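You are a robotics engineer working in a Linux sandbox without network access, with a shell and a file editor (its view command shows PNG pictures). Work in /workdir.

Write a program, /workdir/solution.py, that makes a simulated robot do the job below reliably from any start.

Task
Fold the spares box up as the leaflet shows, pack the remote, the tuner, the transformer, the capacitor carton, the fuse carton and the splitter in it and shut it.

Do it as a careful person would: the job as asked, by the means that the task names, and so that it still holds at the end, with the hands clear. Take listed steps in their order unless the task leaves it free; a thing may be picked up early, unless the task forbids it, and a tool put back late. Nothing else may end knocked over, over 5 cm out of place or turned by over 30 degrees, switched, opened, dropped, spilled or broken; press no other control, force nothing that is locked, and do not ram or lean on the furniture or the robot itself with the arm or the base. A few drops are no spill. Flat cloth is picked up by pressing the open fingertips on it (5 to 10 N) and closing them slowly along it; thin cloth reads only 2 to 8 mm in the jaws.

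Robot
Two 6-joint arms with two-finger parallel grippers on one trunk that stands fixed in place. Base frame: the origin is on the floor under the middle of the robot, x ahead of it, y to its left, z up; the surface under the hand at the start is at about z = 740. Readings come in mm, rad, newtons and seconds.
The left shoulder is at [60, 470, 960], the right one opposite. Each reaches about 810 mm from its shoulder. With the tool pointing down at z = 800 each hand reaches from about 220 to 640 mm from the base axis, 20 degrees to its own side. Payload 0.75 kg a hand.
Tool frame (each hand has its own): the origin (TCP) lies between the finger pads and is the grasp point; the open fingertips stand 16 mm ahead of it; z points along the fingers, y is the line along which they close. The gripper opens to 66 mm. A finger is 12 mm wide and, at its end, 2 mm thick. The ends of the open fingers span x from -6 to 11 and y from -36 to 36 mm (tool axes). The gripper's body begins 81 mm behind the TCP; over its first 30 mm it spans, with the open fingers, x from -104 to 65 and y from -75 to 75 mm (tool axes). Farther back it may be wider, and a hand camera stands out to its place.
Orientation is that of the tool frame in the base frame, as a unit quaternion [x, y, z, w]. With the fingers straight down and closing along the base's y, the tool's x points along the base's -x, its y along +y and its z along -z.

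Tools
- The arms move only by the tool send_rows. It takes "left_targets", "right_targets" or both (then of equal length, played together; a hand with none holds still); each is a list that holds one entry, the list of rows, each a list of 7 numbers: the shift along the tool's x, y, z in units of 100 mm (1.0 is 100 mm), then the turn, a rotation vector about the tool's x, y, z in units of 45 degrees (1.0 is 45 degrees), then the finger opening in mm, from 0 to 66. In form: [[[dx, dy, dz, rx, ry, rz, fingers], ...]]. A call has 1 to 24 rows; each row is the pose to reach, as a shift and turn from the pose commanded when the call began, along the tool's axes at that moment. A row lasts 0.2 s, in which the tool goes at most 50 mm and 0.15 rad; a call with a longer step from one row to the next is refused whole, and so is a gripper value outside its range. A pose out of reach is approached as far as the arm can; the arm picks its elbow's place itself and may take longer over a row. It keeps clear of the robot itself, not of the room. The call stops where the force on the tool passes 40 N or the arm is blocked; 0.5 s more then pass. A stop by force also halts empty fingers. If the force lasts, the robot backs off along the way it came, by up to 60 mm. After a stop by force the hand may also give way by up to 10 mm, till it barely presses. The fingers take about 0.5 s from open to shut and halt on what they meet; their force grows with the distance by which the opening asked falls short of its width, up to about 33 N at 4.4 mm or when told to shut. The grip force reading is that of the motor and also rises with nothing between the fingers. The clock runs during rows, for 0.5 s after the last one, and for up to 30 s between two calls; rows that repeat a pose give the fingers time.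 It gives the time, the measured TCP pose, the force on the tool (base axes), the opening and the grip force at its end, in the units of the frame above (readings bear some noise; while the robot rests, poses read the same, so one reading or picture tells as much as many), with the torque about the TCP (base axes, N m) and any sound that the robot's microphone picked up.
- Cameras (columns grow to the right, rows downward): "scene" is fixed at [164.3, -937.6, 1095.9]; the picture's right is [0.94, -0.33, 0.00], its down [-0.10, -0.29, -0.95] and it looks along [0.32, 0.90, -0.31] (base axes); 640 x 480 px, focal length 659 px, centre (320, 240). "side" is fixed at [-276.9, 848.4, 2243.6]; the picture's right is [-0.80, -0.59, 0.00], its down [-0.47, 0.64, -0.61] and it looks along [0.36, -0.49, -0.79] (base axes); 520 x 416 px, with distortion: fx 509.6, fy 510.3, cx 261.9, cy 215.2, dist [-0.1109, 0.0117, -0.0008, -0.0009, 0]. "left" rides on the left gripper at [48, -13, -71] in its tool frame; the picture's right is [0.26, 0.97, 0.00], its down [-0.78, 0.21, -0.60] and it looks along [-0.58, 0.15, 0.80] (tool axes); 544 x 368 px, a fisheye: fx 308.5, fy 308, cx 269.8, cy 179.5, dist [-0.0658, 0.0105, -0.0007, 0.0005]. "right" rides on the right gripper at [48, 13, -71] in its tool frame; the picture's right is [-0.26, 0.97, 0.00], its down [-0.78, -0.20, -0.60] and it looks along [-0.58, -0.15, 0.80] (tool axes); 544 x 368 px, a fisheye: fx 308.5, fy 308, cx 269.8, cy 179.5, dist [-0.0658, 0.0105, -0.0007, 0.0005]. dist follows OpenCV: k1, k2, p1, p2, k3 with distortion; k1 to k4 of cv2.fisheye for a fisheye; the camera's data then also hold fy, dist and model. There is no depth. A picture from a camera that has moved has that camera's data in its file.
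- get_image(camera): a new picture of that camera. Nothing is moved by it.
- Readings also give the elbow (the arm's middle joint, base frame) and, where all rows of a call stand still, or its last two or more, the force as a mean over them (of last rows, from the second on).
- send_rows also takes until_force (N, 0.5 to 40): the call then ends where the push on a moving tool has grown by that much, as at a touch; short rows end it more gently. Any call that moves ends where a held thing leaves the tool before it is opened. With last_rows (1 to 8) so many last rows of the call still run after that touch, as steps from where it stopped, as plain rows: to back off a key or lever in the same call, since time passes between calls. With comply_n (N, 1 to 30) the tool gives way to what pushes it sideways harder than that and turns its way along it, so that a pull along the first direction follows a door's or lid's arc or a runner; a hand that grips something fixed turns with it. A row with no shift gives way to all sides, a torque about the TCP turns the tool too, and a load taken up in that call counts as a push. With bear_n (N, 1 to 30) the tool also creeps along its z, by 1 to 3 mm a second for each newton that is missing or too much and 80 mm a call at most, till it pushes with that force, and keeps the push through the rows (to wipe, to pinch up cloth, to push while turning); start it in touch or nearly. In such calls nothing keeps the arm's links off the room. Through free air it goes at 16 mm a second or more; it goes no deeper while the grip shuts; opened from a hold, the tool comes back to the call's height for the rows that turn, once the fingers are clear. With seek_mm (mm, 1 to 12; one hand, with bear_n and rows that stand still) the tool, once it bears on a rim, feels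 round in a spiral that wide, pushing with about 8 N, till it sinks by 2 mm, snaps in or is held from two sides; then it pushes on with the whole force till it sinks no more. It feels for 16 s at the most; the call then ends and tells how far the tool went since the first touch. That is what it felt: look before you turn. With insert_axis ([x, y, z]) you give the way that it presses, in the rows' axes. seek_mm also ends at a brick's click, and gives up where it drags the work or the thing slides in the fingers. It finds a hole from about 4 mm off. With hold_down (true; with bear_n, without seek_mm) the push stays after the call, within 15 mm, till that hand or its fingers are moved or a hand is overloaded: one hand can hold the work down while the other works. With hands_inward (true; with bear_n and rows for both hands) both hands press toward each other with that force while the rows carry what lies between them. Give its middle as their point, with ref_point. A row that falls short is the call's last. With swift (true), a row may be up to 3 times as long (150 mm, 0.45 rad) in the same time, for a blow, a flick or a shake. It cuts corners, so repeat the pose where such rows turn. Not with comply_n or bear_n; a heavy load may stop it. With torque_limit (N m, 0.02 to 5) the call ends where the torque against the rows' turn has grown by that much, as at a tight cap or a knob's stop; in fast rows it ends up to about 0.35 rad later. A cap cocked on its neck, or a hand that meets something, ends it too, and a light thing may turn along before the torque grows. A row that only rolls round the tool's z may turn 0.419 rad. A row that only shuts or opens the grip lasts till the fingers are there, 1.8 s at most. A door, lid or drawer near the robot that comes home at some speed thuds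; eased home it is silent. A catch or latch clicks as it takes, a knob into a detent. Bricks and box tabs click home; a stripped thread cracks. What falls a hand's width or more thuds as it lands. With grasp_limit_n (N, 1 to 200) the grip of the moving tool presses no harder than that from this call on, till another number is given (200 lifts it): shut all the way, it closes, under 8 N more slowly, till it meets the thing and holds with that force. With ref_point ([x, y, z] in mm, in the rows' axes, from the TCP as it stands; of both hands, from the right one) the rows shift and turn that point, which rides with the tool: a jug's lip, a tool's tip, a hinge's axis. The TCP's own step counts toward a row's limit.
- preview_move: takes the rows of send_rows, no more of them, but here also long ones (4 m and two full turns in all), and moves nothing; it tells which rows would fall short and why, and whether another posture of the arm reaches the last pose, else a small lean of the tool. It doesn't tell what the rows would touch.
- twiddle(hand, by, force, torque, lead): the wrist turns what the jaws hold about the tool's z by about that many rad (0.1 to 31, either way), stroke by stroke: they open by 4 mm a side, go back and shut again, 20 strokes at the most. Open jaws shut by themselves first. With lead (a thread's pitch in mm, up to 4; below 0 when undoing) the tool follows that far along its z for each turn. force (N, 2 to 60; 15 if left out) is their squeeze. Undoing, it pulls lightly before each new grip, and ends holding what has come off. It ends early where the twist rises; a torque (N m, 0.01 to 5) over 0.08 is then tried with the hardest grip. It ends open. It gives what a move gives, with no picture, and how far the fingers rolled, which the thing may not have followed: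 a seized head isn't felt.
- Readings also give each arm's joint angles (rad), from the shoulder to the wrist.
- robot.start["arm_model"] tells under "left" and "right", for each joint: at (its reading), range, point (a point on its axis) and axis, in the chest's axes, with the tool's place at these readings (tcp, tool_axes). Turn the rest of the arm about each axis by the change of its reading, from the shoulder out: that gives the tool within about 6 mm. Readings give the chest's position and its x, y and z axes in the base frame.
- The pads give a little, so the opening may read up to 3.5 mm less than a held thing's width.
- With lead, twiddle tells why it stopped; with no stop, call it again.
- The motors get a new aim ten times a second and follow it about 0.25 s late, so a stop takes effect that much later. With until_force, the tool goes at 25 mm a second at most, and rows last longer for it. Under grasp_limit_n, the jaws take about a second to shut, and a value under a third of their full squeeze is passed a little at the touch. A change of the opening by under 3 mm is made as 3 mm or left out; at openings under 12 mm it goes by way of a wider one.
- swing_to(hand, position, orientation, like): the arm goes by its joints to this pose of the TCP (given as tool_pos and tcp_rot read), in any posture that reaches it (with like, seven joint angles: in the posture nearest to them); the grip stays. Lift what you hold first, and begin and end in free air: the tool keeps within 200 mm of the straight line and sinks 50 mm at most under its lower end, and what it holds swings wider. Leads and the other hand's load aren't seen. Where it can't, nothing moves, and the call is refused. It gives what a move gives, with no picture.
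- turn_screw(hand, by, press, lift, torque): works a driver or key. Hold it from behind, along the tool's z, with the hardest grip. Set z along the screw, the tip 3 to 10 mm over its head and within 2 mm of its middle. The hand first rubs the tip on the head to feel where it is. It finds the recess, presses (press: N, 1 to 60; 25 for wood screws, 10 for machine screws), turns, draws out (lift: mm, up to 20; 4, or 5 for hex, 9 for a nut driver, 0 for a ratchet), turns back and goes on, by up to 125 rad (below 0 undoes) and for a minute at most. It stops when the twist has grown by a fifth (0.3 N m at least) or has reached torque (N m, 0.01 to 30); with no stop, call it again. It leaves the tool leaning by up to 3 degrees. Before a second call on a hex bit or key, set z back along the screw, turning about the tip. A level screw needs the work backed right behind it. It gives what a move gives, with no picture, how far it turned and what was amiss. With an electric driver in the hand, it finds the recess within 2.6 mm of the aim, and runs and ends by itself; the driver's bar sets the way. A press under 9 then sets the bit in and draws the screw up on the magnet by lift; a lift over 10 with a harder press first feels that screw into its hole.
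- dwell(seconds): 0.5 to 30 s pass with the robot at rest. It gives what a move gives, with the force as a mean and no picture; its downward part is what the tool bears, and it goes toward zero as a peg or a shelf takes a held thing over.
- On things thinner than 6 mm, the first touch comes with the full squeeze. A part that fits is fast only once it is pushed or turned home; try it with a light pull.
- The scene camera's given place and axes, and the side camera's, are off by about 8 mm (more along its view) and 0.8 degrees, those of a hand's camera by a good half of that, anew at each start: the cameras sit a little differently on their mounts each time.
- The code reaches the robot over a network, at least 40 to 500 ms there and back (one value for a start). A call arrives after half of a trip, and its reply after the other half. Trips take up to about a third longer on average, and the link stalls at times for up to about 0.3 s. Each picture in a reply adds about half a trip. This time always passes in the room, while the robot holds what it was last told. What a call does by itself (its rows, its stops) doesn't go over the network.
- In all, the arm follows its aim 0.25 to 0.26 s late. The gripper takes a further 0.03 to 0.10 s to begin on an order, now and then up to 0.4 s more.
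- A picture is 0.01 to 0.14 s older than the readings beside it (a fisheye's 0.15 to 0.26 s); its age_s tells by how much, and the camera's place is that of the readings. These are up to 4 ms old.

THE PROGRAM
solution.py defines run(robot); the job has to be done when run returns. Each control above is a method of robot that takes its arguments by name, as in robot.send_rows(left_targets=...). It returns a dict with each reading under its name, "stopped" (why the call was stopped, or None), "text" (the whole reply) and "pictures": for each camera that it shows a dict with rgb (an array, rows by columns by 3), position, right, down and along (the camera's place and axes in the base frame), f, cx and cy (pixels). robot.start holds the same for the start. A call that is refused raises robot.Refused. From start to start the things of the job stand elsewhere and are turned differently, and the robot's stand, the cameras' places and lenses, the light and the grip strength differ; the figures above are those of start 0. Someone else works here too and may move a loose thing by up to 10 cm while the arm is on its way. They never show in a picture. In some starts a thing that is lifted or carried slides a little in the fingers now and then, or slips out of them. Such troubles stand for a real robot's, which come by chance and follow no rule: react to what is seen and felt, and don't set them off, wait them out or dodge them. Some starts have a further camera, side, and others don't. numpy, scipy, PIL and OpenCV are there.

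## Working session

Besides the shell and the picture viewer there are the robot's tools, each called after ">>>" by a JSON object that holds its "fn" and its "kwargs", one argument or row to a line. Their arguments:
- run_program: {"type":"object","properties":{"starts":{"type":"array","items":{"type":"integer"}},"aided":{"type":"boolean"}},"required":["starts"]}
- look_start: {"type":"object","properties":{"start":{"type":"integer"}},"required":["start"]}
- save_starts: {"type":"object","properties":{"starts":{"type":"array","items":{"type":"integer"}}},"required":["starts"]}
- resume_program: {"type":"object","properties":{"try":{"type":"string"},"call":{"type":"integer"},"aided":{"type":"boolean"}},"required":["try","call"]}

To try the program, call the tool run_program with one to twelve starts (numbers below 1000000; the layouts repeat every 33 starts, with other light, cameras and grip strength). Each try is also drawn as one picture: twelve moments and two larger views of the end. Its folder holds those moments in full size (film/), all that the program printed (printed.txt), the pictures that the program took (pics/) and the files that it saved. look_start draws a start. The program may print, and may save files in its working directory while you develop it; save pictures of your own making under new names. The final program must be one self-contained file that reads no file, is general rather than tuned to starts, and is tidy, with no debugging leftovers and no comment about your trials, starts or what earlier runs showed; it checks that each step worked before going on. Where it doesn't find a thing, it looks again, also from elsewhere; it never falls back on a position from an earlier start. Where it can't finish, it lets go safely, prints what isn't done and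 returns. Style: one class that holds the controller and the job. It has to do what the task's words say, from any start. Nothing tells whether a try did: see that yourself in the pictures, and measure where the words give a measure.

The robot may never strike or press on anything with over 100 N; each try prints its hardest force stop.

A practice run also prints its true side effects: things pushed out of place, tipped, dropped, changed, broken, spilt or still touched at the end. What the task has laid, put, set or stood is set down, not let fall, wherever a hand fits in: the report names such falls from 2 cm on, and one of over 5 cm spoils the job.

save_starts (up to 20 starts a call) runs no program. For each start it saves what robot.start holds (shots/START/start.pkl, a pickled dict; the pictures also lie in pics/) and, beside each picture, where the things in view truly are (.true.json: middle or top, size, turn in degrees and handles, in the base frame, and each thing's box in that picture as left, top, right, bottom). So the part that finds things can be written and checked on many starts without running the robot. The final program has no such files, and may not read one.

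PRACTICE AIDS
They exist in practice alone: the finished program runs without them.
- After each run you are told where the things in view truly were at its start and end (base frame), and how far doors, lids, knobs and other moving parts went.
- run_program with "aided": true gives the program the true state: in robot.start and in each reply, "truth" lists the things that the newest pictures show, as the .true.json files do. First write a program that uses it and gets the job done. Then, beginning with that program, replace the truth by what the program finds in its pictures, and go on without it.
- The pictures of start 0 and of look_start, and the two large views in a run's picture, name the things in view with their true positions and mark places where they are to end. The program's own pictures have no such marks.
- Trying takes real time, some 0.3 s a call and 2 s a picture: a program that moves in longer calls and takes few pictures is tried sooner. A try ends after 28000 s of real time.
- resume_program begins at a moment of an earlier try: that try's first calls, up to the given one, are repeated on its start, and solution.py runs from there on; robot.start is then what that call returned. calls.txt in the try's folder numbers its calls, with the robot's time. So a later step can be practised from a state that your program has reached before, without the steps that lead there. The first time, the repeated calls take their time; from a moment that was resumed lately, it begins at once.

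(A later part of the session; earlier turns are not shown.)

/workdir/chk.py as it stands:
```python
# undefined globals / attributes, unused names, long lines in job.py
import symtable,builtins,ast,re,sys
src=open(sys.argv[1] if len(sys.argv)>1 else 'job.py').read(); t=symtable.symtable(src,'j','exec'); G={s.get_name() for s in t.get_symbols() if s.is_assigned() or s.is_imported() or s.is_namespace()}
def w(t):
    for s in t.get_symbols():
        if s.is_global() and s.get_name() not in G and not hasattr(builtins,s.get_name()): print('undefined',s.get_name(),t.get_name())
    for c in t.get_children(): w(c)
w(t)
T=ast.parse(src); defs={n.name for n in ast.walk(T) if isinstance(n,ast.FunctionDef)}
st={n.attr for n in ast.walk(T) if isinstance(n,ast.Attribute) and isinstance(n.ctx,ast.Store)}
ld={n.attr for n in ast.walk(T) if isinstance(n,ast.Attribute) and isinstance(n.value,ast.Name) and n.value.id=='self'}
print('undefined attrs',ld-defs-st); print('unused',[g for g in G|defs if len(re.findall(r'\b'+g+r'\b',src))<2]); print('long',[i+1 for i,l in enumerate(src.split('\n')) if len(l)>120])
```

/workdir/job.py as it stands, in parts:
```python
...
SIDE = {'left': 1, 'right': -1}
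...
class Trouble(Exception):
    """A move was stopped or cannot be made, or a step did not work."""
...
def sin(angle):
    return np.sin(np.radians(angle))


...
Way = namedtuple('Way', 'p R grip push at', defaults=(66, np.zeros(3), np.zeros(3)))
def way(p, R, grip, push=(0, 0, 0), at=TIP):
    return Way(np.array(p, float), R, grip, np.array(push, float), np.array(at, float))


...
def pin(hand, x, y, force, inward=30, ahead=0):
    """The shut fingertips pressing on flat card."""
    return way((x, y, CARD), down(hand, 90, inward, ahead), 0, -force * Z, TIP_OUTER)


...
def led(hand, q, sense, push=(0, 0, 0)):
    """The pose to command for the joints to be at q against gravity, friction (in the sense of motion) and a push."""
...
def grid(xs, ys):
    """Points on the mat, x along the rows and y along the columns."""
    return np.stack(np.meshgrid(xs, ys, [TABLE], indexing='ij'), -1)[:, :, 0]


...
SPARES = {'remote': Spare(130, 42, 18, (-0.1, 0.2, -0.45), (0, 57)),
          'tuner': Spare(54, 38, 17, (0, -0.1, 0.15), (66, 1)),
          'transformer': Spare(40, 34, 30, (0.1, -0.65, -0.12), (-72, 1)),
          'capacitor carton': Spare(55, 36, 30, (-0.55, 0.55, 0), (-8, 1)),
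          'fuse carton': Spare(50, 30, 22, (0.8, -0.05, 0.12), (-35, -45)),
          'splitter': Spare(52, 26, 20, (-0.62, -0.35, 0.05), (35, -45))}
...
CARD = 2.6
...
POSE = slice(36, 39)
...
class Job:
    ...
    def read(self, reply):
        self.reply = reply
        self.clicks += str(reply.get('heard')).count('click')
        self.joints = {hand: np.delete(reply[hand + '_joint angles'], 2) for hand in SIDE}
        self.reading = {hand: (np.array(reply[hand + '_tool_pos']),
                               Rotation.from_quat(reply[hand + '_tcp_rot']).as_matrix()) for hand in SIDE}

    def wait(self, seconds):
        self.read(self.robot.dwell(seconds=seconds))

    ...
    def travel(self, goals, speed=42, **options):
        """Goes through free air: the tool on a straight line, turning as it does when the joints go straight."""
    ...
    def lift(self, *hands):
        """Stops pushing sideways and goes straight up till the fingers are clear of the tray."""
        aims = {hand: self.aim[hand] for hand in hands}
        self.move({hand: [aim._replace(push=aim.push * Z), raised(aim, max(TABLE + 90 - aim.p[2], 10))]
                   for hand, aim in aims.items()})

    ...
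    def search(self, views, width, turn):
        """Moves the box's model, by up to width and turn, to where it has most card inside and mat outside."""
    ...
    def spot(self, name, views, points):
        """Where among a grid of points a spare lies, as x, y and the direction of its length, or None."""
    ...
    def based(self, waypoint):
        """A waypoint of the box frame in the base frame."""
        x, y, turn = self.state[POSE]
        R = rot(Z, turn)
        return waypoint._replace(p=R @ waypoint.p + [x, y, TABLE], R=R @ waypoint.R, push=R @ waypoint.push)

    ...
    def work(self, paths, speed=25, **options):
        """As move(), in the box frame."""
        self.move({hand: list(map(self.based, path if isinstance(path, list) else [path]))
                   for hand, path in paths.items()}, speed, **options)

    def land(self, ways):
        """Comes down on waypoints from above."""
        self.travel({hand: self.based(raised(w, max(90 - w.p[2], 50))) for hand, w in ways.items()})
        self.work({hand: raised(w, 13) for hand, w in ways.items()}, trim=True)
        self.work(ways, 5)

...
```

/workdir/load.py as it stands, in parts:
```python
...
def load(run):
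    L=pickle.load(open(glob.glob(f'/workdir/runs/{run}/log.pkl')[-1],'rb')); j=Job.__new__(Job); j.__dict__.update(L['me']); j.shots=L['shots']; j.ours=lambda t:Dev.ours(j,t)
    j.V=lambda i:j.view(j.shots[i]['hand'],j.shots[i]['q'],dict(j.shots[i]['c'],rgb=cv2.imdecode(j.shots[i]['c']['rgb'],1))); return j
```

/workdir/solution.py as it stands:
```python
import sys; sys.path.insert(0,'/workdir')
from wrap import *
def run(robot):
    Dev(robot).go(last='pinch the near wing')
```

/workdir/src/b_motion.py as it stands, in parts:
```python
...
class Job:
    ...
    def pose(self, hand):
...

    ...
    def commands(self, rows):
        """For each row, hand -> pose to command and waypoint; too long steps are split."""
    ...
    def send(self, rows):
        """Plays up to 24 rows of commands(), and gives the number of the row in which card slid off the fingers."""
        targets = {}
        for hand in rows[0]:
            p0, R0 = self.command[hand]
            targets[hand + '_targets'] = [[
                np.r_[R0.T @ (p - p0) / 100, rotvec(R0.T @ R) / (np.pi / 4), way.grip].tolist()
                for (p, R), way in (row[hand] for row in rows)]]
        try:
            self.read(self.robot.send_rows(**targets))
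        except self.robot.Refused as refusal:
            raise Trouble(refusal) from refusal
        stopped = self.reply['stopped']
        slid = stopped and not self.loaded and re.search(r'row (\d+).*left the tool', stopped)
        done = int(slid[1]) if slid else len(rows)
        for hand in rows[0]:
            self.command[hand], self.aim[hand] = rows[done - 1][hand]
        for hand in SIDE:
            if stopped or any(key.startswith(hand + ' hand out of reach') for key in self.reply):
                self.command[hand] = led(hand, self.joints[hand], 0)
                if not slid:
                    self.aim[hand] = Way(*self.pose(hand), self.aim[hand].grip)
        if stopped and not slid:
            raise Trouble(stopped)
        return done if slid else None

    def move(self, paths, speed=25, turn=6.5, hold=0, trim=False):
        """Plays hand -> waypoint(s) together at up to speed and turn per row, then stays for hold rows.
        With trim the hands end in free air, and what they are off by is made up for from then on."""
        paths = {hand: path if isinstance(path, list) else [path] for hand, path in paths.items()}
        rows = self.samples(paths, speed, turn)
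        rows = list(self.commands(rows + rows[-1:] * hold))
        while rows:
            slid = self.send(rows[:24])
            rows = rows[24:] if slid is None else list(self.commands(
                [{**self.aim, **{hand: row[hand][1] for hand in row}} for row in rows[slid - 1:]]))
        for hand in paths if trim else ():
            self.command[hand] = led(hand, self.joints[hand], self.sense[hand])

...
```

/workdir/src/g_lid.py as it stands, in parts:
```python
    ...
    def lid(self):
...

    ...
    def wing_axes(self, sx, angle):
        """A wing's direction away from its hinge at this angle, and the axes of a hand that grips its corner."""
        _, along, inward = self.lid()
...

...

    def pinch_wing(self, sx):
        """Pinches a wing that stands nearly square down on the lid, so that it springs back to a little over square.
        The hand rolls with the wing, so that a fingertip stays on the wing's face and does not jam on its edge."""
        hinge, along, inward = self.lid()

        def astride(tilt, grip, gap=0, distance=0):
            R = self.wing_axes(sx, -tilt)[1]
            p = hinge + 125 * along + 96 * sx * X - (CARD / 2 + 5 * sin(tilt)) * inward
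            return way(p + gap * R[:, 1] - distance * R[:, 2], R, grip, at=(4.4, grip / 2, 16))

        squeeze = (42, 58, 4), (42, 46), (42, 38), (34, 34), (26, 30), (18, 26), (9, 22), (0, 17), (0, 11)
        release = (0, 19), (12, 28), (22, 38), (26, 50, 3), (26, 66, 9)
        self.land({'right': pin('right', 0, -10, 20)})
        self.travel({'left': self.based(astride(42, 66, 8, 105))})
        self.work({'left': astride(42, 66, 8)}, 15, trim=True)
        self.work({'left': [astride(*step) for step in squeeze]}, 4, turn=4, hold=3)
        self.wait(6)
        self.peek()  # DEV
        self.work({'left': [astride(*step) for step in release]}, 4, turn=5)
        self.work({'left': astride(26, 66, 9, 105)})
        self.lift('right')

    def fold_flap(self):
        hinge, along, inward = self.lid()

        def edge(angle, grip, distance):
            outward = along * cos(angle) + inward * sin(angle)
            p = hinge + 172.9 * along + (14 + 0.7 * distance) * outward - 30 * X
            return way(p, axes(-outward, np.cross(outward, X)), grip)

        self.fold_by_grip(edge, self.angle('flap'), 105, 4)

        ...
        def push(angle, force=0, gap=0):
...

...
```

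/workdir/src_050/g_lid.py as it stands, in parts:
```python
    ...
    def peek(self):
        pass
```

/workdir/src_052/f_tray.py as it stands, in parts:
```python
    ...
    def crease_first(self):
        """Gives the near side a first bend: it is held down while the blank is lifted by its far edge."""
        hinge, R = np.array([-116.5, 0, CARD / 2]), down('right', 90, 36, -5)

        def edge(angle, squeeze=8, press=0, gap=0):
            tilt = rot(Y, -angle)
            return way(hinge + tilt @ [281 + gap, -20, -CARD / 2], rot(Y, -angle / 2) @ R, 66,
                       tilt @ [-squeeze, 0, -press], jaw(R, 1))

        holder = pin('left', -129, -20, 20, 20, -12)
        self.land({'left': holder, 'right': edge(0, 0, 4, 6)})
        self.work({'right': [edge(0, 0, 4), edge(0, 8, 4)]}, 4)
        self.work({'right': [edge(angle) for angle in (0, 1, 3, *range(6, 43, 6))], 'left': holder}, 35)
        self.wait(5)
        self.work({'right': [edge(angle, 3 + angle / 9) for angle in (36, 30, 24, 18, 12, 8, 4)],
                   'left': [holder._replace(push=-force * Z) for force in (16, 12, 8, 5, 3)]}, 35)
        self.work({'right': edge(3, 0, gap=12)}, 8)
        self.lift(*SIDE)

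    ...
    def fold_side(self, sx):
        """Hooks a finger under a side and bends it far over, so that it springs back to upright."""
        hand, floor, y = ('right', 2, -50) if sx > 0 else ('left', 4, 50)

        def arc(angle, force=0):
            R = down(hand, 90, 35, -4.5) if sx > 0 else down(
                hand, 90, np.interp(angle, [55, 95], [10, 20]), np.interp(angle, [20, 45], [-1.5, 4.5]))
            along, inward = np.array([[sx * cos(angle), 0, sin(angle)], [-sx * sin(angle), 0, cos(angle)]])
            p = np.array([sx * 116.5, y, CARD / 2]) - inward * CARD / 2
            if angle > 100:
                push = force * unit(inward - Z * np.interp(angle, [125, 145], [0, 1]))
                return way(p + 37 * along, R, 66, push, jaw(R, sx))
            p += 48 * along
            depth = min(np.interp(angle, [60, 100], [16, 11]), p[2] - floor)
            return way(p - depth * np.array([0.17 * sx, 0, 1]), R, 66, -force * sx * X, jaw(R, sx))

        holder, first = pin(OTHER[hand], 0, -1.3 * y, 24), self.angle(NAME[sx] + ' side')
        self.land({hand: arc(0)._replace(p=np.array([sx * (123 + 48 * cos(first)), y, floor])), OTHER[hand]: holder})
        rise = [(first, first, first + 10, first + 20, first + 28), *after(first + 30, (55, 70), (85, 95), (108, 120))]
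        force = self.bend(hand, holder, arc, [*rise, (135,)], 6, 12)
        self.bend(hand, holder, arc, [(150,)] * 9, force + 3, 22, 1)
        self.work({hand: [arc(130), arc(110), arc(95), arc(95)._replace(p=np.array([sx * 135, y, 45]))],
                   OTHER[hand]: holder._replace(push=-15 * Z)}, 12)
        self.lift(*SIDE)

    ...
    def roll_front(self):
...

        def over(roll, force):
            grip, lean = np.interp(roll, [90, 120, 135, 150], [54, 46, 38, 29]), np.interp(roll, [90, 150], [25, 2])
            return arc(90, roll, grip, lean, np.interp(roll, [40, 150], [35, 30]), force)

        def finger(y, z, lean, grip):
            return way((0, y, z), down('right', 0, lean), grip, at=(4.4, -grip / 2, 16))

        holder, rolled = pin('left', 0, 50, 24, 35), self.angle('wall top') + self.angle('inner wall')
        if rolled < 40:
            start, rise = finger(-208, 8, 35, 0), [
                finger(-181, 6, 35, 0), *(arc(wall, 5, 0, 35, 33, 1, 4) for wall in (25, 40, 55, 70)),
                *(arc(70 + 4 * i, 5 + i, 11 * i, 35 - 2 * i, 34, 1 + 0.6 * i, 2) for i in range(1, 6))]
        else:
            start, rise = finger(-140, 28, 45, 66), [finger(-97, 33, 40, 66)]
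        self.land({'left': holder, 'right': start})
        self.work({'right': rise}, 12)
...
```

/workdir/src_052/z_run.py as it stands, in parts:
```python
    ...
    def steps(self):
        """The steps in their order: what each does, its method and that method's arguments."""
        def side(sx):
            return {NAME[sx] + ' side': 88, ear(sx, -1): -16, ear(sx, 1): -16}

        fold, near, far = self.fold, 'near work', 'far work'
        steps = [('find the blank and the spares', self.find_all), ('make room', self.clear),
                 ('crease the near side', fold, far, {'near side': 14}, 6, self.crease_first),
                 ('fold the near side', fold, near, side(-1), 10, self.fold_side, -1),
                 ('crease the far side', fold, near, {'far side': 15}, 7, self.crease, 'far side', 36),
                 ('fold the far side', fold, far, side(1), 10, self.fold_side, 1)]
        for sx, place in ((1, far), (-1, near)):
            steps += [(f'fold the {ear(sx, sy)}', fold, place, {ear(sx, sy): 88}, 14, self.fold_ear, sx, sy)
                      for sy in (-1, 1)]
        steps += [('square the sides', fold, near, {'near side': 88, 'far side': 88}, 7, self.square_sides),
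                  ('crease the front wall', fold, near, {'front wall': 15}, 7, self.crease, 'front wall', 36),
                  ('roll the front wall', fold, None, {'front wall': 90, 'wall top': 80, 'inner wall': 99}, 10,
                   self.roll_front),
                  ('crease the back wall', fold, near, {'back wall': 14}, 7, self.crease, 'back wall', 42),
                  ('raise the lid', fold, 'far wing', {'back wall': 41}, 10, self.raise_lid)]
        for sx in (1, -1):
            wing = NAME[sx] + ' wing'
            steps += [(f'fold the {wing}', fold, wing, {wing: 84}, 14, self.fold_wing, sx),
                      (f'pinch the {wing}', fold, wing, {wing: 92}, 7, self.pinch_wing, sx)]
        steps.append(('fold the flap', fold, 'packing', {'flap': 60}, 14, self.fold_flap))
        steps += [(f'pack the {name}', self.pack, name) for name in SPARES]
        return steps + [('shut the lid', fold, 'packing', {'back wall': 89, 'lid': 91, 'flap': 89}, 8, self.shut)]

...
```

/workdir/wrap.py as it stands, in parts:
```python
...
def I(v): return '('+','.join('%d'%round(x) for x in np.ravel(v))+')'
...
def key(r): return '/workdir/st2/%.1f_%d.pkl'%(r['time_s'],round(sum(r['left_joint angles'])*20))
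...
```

```bash
cd /workdir && ./lg 052_start5 | awk '$1>=385 && $1<=452' | sed -E 's/ (Wt|nfe|ffe|nbe|fbe|fW|iW|ns|fs)=[-0-9\/]+//g; s/\(the readings.*//' | grep -vE " m l \(-2[0-9],2[23][0-9],[23][089][0-9]\)"| cut -c1-120; for s in 1 2 3 5 8 12 15 18 26 27 30 31; do echo -n "$s: "; ./lg 052_start$s | grep LOOK | grep -oE "\*(ns|fs|fW|bW|[nf][fb]e)=[-0-9?]+/[-0-9]+" | grep -vE "e=-" | tr -d '*' | tr '\n' ' '; echo; done
```

```text
385 m r (-4,-89,24) e(-3,0,0) g8
386 m r (-3,-88,23) e(-3,0,-1) g40
387 m r (-3,-90,89) e(-3,-2,-1) g40
391 LOOK crease the back wall 0.86 (397,-57,0) err [-0.7 0.5 0.5]
392 m r (-119,-26,88) e(-1,-1,-2) g40 l (21,113,89) e(1,1,-1) g0
393 m r (-119,-26,36) e(-1,-1,-1) g40 l (23,113,14) e(3,1,-2) g0
394 m r (-118,-25,24) e(0,0,0) g40 l (19,114,1) e(-1,2,-2) g0
395 m r (-117,-25,24) e(1,0,0) g1
396 m r (-116,17,96) e(2,-4,-1) g1
398 m l (18,111,91) e(-2,-1,1) g0
399 m r (-117,-25,24) e(1,0,0) g1
400 m r (-117,-24,24) e(1,1,0) g30
401 m r (-116,-26,89) e(2,-1,-1) g30
406 LOOK crease the back wall 0.84 (400,-55,1) err [-0.4 -0.2 -0.5] *bW=13/12
407 KEPT crease the back wall t=688
408 m r (-2,-90,89) e(-2,-1,-1) g40
409 m r (-1,-88,37) e(-1,1,0) g40
410 m r (-1,-89,24) e(-1,0,0) g40
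411 m r (-1,-90,23) e(-1,-1,-1) g8
412 m r (-2,-90,24) e(-1,0,0) g8
413 m r (-2,-90,24) e(-2,-2,0) g40
414 m r (-2,-89,88) e(-2,-1,-2) g40
418 LOOK raise the lid 0.66 (349,-104,0) err [-0.2 -0.6 -0.5]
419 m l (0,366,89) e(0,0,-1) g0 r (-2,-13,90) e(-2,-3,0) g0
420 m l (3,367,39) e(3,1,-1) g0 r (-1,-11,15) e(-1,-1,0) g0
421 m l (1,368,27) e(1,2,1) g0 r (-2,-12,2) e(-2,-2,-1) g0
422 !! stopped in row 4 (right hand): the force on the tool passed its limit at 40 N 
422 TROUBLE stopped in row 4 (right hand): the force on the tool passed its limit at 40 N 
423 m l (-3,351,41) e(0,0,0) g11 r (3,-3,19) e(5,7,17) g11
424 m l (-3,351,93) e(-1,1,3) g11 r (2,-4,112) e(4,6,22) g11
429 LOOK raise the lid 0.69 (348,-115,0) err [-0.8 -0.1 -0.5] *bW=?/12
430 m r (6,-84,108) e(6,5,18) g39
431 m r (7,-81,56) e(7,8,19) g39
432 m r (1,-88,23) e(1,0,-1) g39
433 m r (0,-89,23) e(0,-1,-1) g8
434 m r (1,-91,22) e(1,-2,-2) g8
435 m r (0,-89,23) e(0,-1,-1) g40
436 m r (-1,-88,88) e(-1,0,-2) g40
440 LOOK raise the lid 0.65 (352,-104,0) err [-0.9 -0.3 0.2]
441 m l (2,366,93) e(2,1,3) g0 r (-1,-12,89) e(-1,-2,-1) g0
442 m l (2,367,47) e(2,2,5) g0 r (0,-10,15) e(0,0,0) g0
443 m l (1,366,29) e(1,0,-1) g0 r (-2,-13,2) e(-2,-3,-1) g0
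444 m l (1,61,206) e(1,1,0) g0
446 m l (2,324,202) e(2,0,-2) g0
447 m r (-1,-9,88) e(-1,1,-2) g0
452 LOOK raise the lid 0.59 (350,-106,-1) err [-1.1 0.1 -0.4] *bW=?/41
1: ns=9/10 ns=87/85 fs=16/14 fs=87/85 ffe=85/87 fbe=89/85 nfe=85/85 nbe=90/86 ns=88/85 fs=88/85 fW=16/17 fW=90/90 bW=14/13 bW=?/39 
2: ns=9/10 ns=85/83 fs=16/17 fs=87/85 ffe=87/83 fbe=90/85 nfe=85/86 nbe=89/86 ns=85/83 fs=88/85 fW=16/16 fW=90/89 bW=14/14 bW=?/40 bW=84/49 bW=51/55 bW=51/52 
3: ns=16/15 ns=86/84 fs=16/15 fs=86/84 ffe=85/88 fbe=88/84 nfe=86/89 nbe=90/86 ns=87/85 fs=87/85 fW=16/17 fW=49/48 fW=49/48 fW=48/49 
5: ns=15/15 ns=85/83 fs=17/15 fs=86/84 ffe=84/87 fbe=89/84 nfe=86/86 nbe=90/87 ns=85/84 fs=87/85 fW=16/17 fW=90/88 bW=13/12 bW=?/12 bW=?/41 
8: ns=14/13 ns=15/15 nfe=0/0 nbe=1/-1 ns=84/82 fs=17/17 fs=87/85 ffe=84/86 fbe=89/84 nfe=84/86 nbe=90/87 ns=84/82 fs=87/85 fW=16/17 fW=90/88 bW=14/13 bW=?/40 
12: ns=9/9 ns=85/83 fs=17/17 fs=85/83 ffe=85/86 fbe=90/84 nfe=85/86 nbe=90/86 ns=86/85 fs=86/83 fW=16/17 fW=90/88 bW=14/15 bW=?/40 bW=90/88 
15: ns=9/8 ns=88/86 fs=16/15 fs=86/84 ffe=85/83 fbe=90/86 nfe=85/86 nbe=89/87 ns=88/87 fs=87/85 fW=16/16 fW=90/89 bW=14/14 bW=40/40 
18: ns=9/11 ns=86/84 fs=17/15 fs=88/85 ffe=87/86 fbe=89/85 nfe=84/88 nbe=90/86 ns=87/85 fs=88/85 fW=16/17 fW=90/88 bW=14/13 bW=?/41 
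26: ns=15/15 ns=84/82 fs=17/14 fs=89/87 ffe=85/84 fbe=87/85 nfe=87/85 nbe=87/85 ns=84/83 fs=90/87 fW=16/16 fW=90/88 bW=14/12 bW=40/41 
27: ns=15/18 ns=86/83 fs=16/17 fs=88/85 ffe=86/83 fbe=90/86 nfe=85/86 nbe=89/86 ns=86/84 fs=89/86 fW=16/18 fW=90/89 bW=14/14 bW=40/41 
30: ns=14/17 ns=86/84 fs=16/18 fs=87/85 ffe=86/83 fbe=88/84 nfe=85/86 nbe=90/88 ns=87/85 fs=88/85 fW=16/17 fW=90/88 bW=14/14 bW=?/42 
31: ns=14/16 ns=87/84 fs=16/17 fs=86/84 ffe=86/85 fbe=89/85 nfe=85/87 nbe=89/87 ns=87/85 fs=87/85 fW=16/17 fW=90/88 bW=14/13 bW=?/41 
```

```bash
cd /workdir && for s in 12 2 18 3 30; do echo "== $s"; ./lg 052_start$s | grep -B14 -m1 "LOOK crease the near side.*\*ns" | grep -vE " m l \(-2[0-9],2[23][0-9],[23][089][0-9]\)" | tail -9 | cut -c1-120; done; grep -c . runs/052_start12/log.txt
```

```text
== 12
125 m l (-126,-19,90) e(3,1,0) g0 r (169,-20,91) e(-1,0,1) g65
126 m l (-126,-19,13) e(3,1,-2) g0 r (172,-18,14) e(2,2,1) g65
127 m l (-129,-15,1) e(0,5,-2) g0 r (170,-21,-1) e(0,-1,-1) g65
128 m r (163,-24,-2) e(-1,-4,-2) g66
129 m r (90,-25,181) e(-3,-5,-8) g65 l (-129,-15,0) e(0,5,-2) g0
131 m r (153,-14,17) e(-11,6,-3) g65 l (-128,-20,3) e(1,0,0) g0
132 m r (175,-21,16) e(-1,-1,1) g65
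133 m l (-128,-21,91) e(1,-1,1) g0 r (175,-21,90) e(-1,-1,0) g65
138 LOOK crease the near side 0.94 (389,-69,-1) err [-0.5 -0.6 0.1] *ns=9/9
== 2
124 m l (-130,-23,90) e(-1,-3,0) g0 r (168,-18,89) e(-3,2,-1) g66
125 m l (-131,-22,12) e(-2,-2,-3) g0 r (166,-18,12) e(-4,2,-1) g66
126 m l (-132,-16,0) e(-3,4,-2) g0 r (170,-20,-2) e(-1,0,-2) g65
127 m r (165,-23,-1) e(1,-3,-1) g66
128 m r (96,-25,183) e(3,-5,-5) g66 l (-132,-16,0) e(-3,4,-2) g0
130 m r (155,-15,19) e(-9,5,-1) g66 l (-131,-20,3) e(-2,0,0) g0
131 m r (178,-21,17) e(2,-1,1) g66
132 m l (-130,-22,95) e(-1,-2,5) g0 r (180,-22,92) e(3,-2,2) g66
137 LOOK crease the near side 0.96 (388,-70,-1) err [0.3 -0.2 -0.5] *ns=9/10
== 18
95 m l (-126,-22,92) e(3,-2,2) g0 r (171,-21,87) e(1,-1,-3) g66
96 m l (-125,-21,17) e(4,-1,1) g0 r (172,-21,10) e(1,-1,-3) g66
97 m l (-127,-15,2) e(2,5,-1) g0 r (172,-21,0) e(2,-1,0) g66
98 m r (165,-23,0) e(0,-3,0) g66
99 m r (76,-15,178) e(-17,5,-11) g66 l (-128,-15,2) e(1,5,0) g0
101 m r (153,-13,16) e(-11,7,-3) g66 l (-127,-20,4) e(2,0,1) g0
102 m r (175,-19,16) e(-1,1,1) g66
103 m l (-127,-21,94) e(2,-1,4) g0 r (176,-21,93) e(-1,-1,3) g66
108 LOOK crease the near side 0.94 (382,-61,-2) err [0.8 -1.3 -0.1] *ns=9/11
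== 3
110 m l (-130,-18,92) e(-1,2,2) g0 r (171,-22,89) e(1,-2,-1) g65
111 m l (-130,-19,16) e(-1,1,1) g0 r (174,-22,13) e(3,-2,0) g65
112 m l (-131,-16,1) e(-2,4,-1) g0 r (173,-23,0) e(3,-3,0) g65
113 m r (166,-25,0) e(1,-5,0) g65
114 m r (95,-26,184) e(2,-6,-4) g65 l (-132,-17,2) e(-3,3,0) g0
116 m r (163,-21,20) e(-1,-1,0) g65 l (-133,-21,3) e(-4,-1,0) g0
117 m r (175,-21,16) e(-1,-1,0) g65
118 m l (-131,-22,91) e(-2,-2,1) g0 r (178,-21,91) e(1,-1,1) g65
123 LOOK crease the near side 0.94 (392,-57,4) err [0.4 -1. -0.8] *ns=16/15
== 30
124 m l (-127,-21,91) e(2,-1,1) g0 r (169,-20,91) e(-1,0,1) g66
125 m l (-128,-22,16) e(1,-2,0) g0 r (171,-20,14) e(0,0,1) g66
126 m l (-129,-16,1) e(0,4,-1) g0 r (170,-21,0) e(0,-1,0) g65
127 m r (165,-22,0) e(1,-2,0) g66
128 m r (94,-24,185) e(0,-4,-3) g66 l (-129,-16,1) e(0,4,-1) g0
130 m r (163,-20,18) e(-1,0,-1) g66 l (-130,-18,2) e(-1,2,-1) g0
131 m r (176,-19,14) e(0,1,-1) g66
132 m l (-128,-21,91) e(1,-1,1) g0 r (177,-19,90) e(1,1,0) g66
137 LOOK crease the near side 0.94 (370,-60,2) err [0.8 -0.6 -0.5] *ns=14/17
635
```

```bash
cd /workdir && python - <<'E'
p='src/g_lid.py'; s=open(p).read()
a=s.index("    def pinch_wing("); b=s.index("    def fold_flap(")
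s=s[:a]+'''    def pinch_wing(self, sx):
        """Pinches a wing that stands nearly square down on the lid, so that it springs back to a little over square.
        The hand rolls with the wing's edge till that slides on the finger; else the wing would jam in the jaws."""
        hinge, along, inward = self.lid()

        def astride(tilt, grip, gap=0, distance=0, x=79):
            R = self.wing_axes(sx, -tilt)[1]
            p = hinge + 125 * along + x * sx * X - (CARD / 2 + 5 * sin(tilt)) * inward
            return way(p + gap * R[:, 1] - distance * R[:, 2], R, grip, at=(4.4, grip / 2, 16))

        squeeze = (41, 66, 2), (41, 57), (34, 52), (25, 45), (15, 37), (5, 28), (0, 20), (0, 12)
        self.land({'right': pin('right', 0, -10, 20)})
        self.travel({'left': self.based(astride(25, 66, 8, 105, 90))})
        self.work({'left': astride(25, 66, 8, 0, 90)}, 15, trim=True)
        self.work({'left': [astride(*step) for step in squeeze]}, 4, turn=4, hold=3)
        self.wait(6)
        self.peek()  # DEV
        self.work({'left': [astride(0, 24), astride(8, 36), astride(15, 50, 3), astride(20, 66, 9, 0, 88)]}, 4, turn=5)
        self.work({'left': astride(20, 66, 9, 105, 88)})
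        self.lift('right')

'''+s[b:]
open(p,'w').write(s)
E
./build; python chk.py | tail -1; sed -i "s/pinch the near wing/pinch the far wing/" solution.py
```

```text
long []
```

>>> {"fn": "resume_program", "kwargs": {
  "try": "052_start26",
  "call": 445,
  "aided": true
}}

```text
start 26: the program ran to its end; ended at 732 s after 18 calls; force stops 0; side effects: none; picture: runs/056_start26/film.png
truly, at the start (base frame, mm): spares box middle [296.0, -77.0, 741.0], turned -5.0 degrees; remote middle [387.0, 341.0, 749.0], turned -77.0 degrees; spares box inside top [297.0, -76.0, 743.0], turned -5.0 degrees; tuner middle [518.0, -327.0, 748.0], turned -144.0 degrees; transformer middle [521.0, 325.0, 756.0], turned -177.0 degrees; capacitor carton middle [394.0, -416.0, 755.0], turned -106.0 degrees; fuse carton middle [297.0, -460.0, 751.0], turned -67.0 degrees; splitter middle [310.0, -384.0, 750.0], turned 132.0 degrees; spares box right front ear middle [426.0, -207.0, 741.0], turned to -0.0 degrees (shut 90.0, open 0.0); spares box inner wall middle [281.0, -247.0, 741.0], turned to 0.0 degrees (shut 90.0, open 0.0); reflector screen middle [370.0, -613.0, 785.0], turned -90.0 degrees; spares box wall top middle [284.0, -220.0, 741.0], turned to -0.0 degrees (shut 90.0, open 0.0); spares box back wall middle [307.0, 38.0, 741.0], turned to -0.0 degrees (shut 90.0, open 0.0); spares box front wall middle [286.0, -193.0, 741.0], turned to -0.0 degrees (shut 90.0, open 0.0); spares box left back ear middle [167.0, 50.0, 741.0], turned to 0.0 degrees (shut 90.0, open 0.0); spares box lid middle [316.0, 148.0, 741.0], turned to 0.0 degrees (shut 90.0, open 0.0)
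truly, at the end (base frame, mm): spares box middle [345.0, -108.0, 741.0], turned -2.0 degrees; remote middle [382.0, 339.0, 749.0], turned -89.0 degrees; spares box inside top [346.0, -107.0, 743.0], turned -2.0 degrees; tuner middle [518.0, -327.0, 748.0], turned -144.0 degrees; transformer middle [554.0, 292.0, 756.0], turned 151.0 degrees; capacitor carton middle [394.0, -416.0, 755.0], turned -106.0 degrees; fuse carton middle [297.0, -460.0, 751.0], turned -67.0 degrees; splitter middle [310.0, -384.0, 750.0], turned 132.0 degrees; spares box lid flap middle [356.0, 177.0, 884.0], turned to -1.3 degrees (shut 90.0, open 0.0); spares box lid middle [352.0, 91.0, 822.0], turned to -1.4 degrees (shut 90.0, open 0.0); spares box left lid wing middle [222.0, 98.0, 824.0], turned to 1.1 degrees (shut 90.0, open 0.0); spares box right lid wing middle [461.0, 79.0, 838.0], turned to 99.5 degrees (shut 90.0, open 0.0); spares box wall top middle [342.0, -197.0, 790.0], turned to 80.4 degrees (shut 90.0, open 0.0); spares box front wall middle [342.0, -200.0, 766.0], turned to 89.5 degrees (shut 90.0, open 0.0); spares box inner wall middle [343.0, -193.0, 767.0], turned to 98.7 degrees (shut 90.0, open 0.0); spares box back wall middle [349.0, 2.0, 756.0], turned to 37.4 degrees (shut 90.0, open 0.0)
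truly, parts that move: spares box right front ear turns from 90 (shut) to 0 (open) degrees: -0 at the start, -0 to -0 on the way, -0 at the end; spares box inner wall turns from 90 (shut) to 0 (open) degrees: 0 at the start, 0 to 98.7 on the way, 98.7 at the end; spares box wall top turns from 90 (shut) to 0 (open) degrees: -0 at the start, -0 to 80.4 on the way, 80.4 at the end; spares box back wall turns from 90 (shut) to 0 (open) degrees: -0 at the start, -0 to 39.9 on the way, 37.4 at the end; spares box front wall turns from 90 (shut) to 0 (open) degrees: -0 at the start, -0 to 89.5 on the way, 89.5 at the end; spares box left back ear turns from 90 (shut) to 0 (open) degrees: 0 at the start, 0 to 87.1 on the way, 87 at the end; spares box lid turns from 90 (shut) to 0 (open) degrees: 0 at the start, -2.8 to 0 on the way, -1.4 at the end; spares box lid flap turns from 90 (shut) to 0 (open) degrees: -1.4 at the start, -1.4 to -1.3 on the way, -1.3 at the end
```

```bash
cd /workdir; ./lg | sed -E 's/ (Wt|nfe|ffe|nbe|fbe|fW|iW|ns|fs)=[-0-9\/]+//g; s/; the commanded.*//'
```

```text
445 resumed after ['fold the far wing'] 695.0
446 m r (-2,-14,89) e(-2,-4,-1) g0
447 m r (0,-12,17) e(0,-2,1) g0
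448 m r (-3,-14,2) e(-3,-4,0) g0 Fr(-6,-10,26)/(-13,-15,41)
449 m l (121,323,149) e(2,1,2) g65 Fr(-5,-7,28)/(-12,-14,39)
450 m l (87,234,101) e(1,-1,1) g65 Fr(-5,-7,26)/(-13,-15,38)
451 !! stopped in row 22 (left hand): the held thing left the tool
452 m l (81,231,105) e(2,3,-2) g11
454 peek fw=167
455 m l (84,234,97) e(-1,-1,-2) g65
456 m l (117,322,147) e(-2,2,-2) g65
457 m r (-2,-10,87) e(-2,0,-3) g0
459 m l (-24,230,289) e(1,0,-1) g65 r (-26,-190,288) e(-1,0,-2) g65
462 LOOK pinch the far wing 0.73 (341,-110,-2) err [0.2 1.2 0.1] *fw=100/95
463 KEPT pinch the far wing t=731
```

```bash
cd /workdir && python - <<'E'
p='src/g_lid.py'; s=open(p).read()
s=s.replace("(5, 28), (0, 20), (0, 12)","(5, 28), (0, 18)")
s=s.replace("""        self.wait(6)
        self.peek()  # DEV
        self.work({'left': [astride(0, 24), astride(8, 36)""","""        self.wait(5)
        self.peek()  # DEV
        self.work({'left': [astride(0, 26), astride(8, 36)""")
open(p,'w').write(s)
p='src/f_tray.py'; s=open(p).read()
s=s.replace("-1.3 * y, 24)","-1.3 * y, 22)").replace("pin('left', 0, 50, 24, 35)","pin('left', 0, 50, 22, 35)")
open(p,'w').write(s)
p='src/z_run.py'; s=open(p).read()
s=s.replace("{'near side': 14}, 6,","{'near side': 13}, 6,")
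open(p,'w').write(s)
p='src/b_motion.py'; s=open(p).read()
s=s.replace('''        """Plays up to 24 rows of commands(), and gives the number of the row in which card slid off the fingers."""''','''        """Plays up to 24 rows of commands(). A stop is harmless where card slid off the fingers, or where the
        reading of a hand that holds the box down passed the limit; then it gives the number of that row."""''')
a=s.index("        stopped = self.reply['stopped']"); b=s.index("    def move(")
s=s[:a]+'''        stopped = self.reply['stopped'] or ''
        harmless = ('left the tool' in stopped and not self.loaded or
                    any(f'{hand} hand): the force' in stopped and self.aim[hand].push[2] < -17 for hand in SIDE))
        last = int(re.search(r'\\d+', stopped)[0]) if harmless else None
        for hand in rows[0]:
            self.command[hand], self.aim[hand] = rows[:last][-1][hand]
        for hand in SIDE:
            if stopped or any(key.startswith(hand + ' hand out of reach') for key in self.reply):
                self.command[hand] = led(hand, self.joints[hand], 0)
                if not harmless:
                    self.aim[hand] = Way(*self.pose(hand), self.aim[hand].grip)
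        if stopped and not harmless:
            raise Trouble(stopped)
        return last

'''+s[b:]
a=s.index("        rows = list(self.commands(rows + rows[-1:] * hold))"); b=s.index("        for hand in paths if trim")
s=s[:a]+'''        rows, stops = list(self.commands(rows + rows[-1:] * hold)), 0
        while rows:
            last = self.send(rows[:24])
            stops += last is not None
            if stops > 5:
                self.aim = {hand: Way(*self.pose(hand), self.aim[hand].grip) for hand in SIDE}
                raise Trouble(self.reply['stopped'])
            rows = rows[24:] if last is None else list(self.commands(
                [self.aim | {hand: row[hand][1] for hand in row} for row in rows[last - 1:]]))
'''+s[b:]
open(p,'w').write(s)
E
./build; python chk.py | tail -3; grep -h -o "stopped in[^:]*:\|stopped [a-z]* [a-z]* [^:]*:" runs/05*/log.txt runs/04*/log.txt | sed -E 's/[0-9]+/N/' | sort | uniq -c
cat > t_pack.py <<'E'
from load import *
for run in sys.argv[1:]:
    j=load(run); ims=[]
    for i,s in enumerate(j.shots):
        if 'after' in s and s['tag'].startswith('pack'):
            j.state=s['after'].copy(); V=[j.V(i-1),j.V(i)]; o=[]
            for name in SPARES:
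                p=j.based(way((*SPARES[name].place,0),np.eye(3),0)).p
                r=j.spot(name,V,grid(*(c+np.arange(-130,131,2) for c in j.state[POSE][:2])))
                o.append('%s %s'%(name[:3],'-' if r is None else I(np.r_[r[:2]-p[:2],r[2]])))
            print(run[4:],s['tag'][9:12],'|',*o)
    ims=[cv2.cvtColor(v.lens['rgb'],cv2.COLOR_RGB2BGR) for v in V]; cv2.imwrite('v/m.png',np.hstack(ims))
E
python t_pack.py 052_start18 052_start12 052_start2
```

```text
undefined attrs {'peek', 'trace'}
unused ['__init__']
long []
     39 stopped in row N (left hand):
     20 stopped in row N (right hand):
start18 rem | rem (-13,5,-3) tun (-44,60,0) tra (16,56,0) cap (-42,57,6) fus (58,105,0) spl -
start12 rem | rem (0,5,0) tun (-28,61,0) tra - cap (-28,55,6) fus (73,105,0) spl -
start12 tun | rem (0,5,0) tun (0,1,-3) tra (112,55,0) cap (-30,57,-6) fus (73,105,0) spl -
start12 tra | rem (0,5,0) tun (0,3,-3) tra (-2,2,-15) cap (-30,57,6) fus (73,105,0) spl -
start12 cap | rem (0,-1,0) tun (0,-4,18) tra (-2,4,-12) cap (2,-3,3) fus (75,107,0) spl (-111,49,-66)
start12 fus | rem (-1,-1,0) tun (2,-2,21) tra (0,8,-87) cap (12,11,-75) fus (-3,-1,0) spl -
start12 spl | rem (0,-1,0) tun (0,3,-3) tra (-2,7,-6) cap (-2,5,-3) fus (-3,-1,-3) spl (-27,53,-78)
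start2 rem | rem (-1,3,-3) tun (-102,60,0) tra (30,52,0) cap (42,55,6) fus (-2,102,-6) spl -
start2 tun | rem (-1,3,-3) tun (-8,6,3) tra (120,46,87) cap (44,51,-6) fus (-2,102,0) spl -
start2 tra | rem (1,3,-3) tun (-8,6,3) tra (-6,4,-3) cap (44,51,-9) fus (-2,102,-6) spl -
start2 cap | rem (1,-3,-3) tun (-6,8,6) tra (-6,4,-3) cap (-2,-3,-3) fus (-2,104,0) spl -
start2 fus | rem (-1,-3,-3) tun (-6,8,6) tra (-6,6,-3) cap (0,1,3) fus (-5,-1,-3) spl -
start2 spl | rem (-1,-5,-3) tun (-8,10,6) tra (-6,2,-3) cap (-10,-1,84) fus (-3,-1,-3) spl (15,49,3)
```

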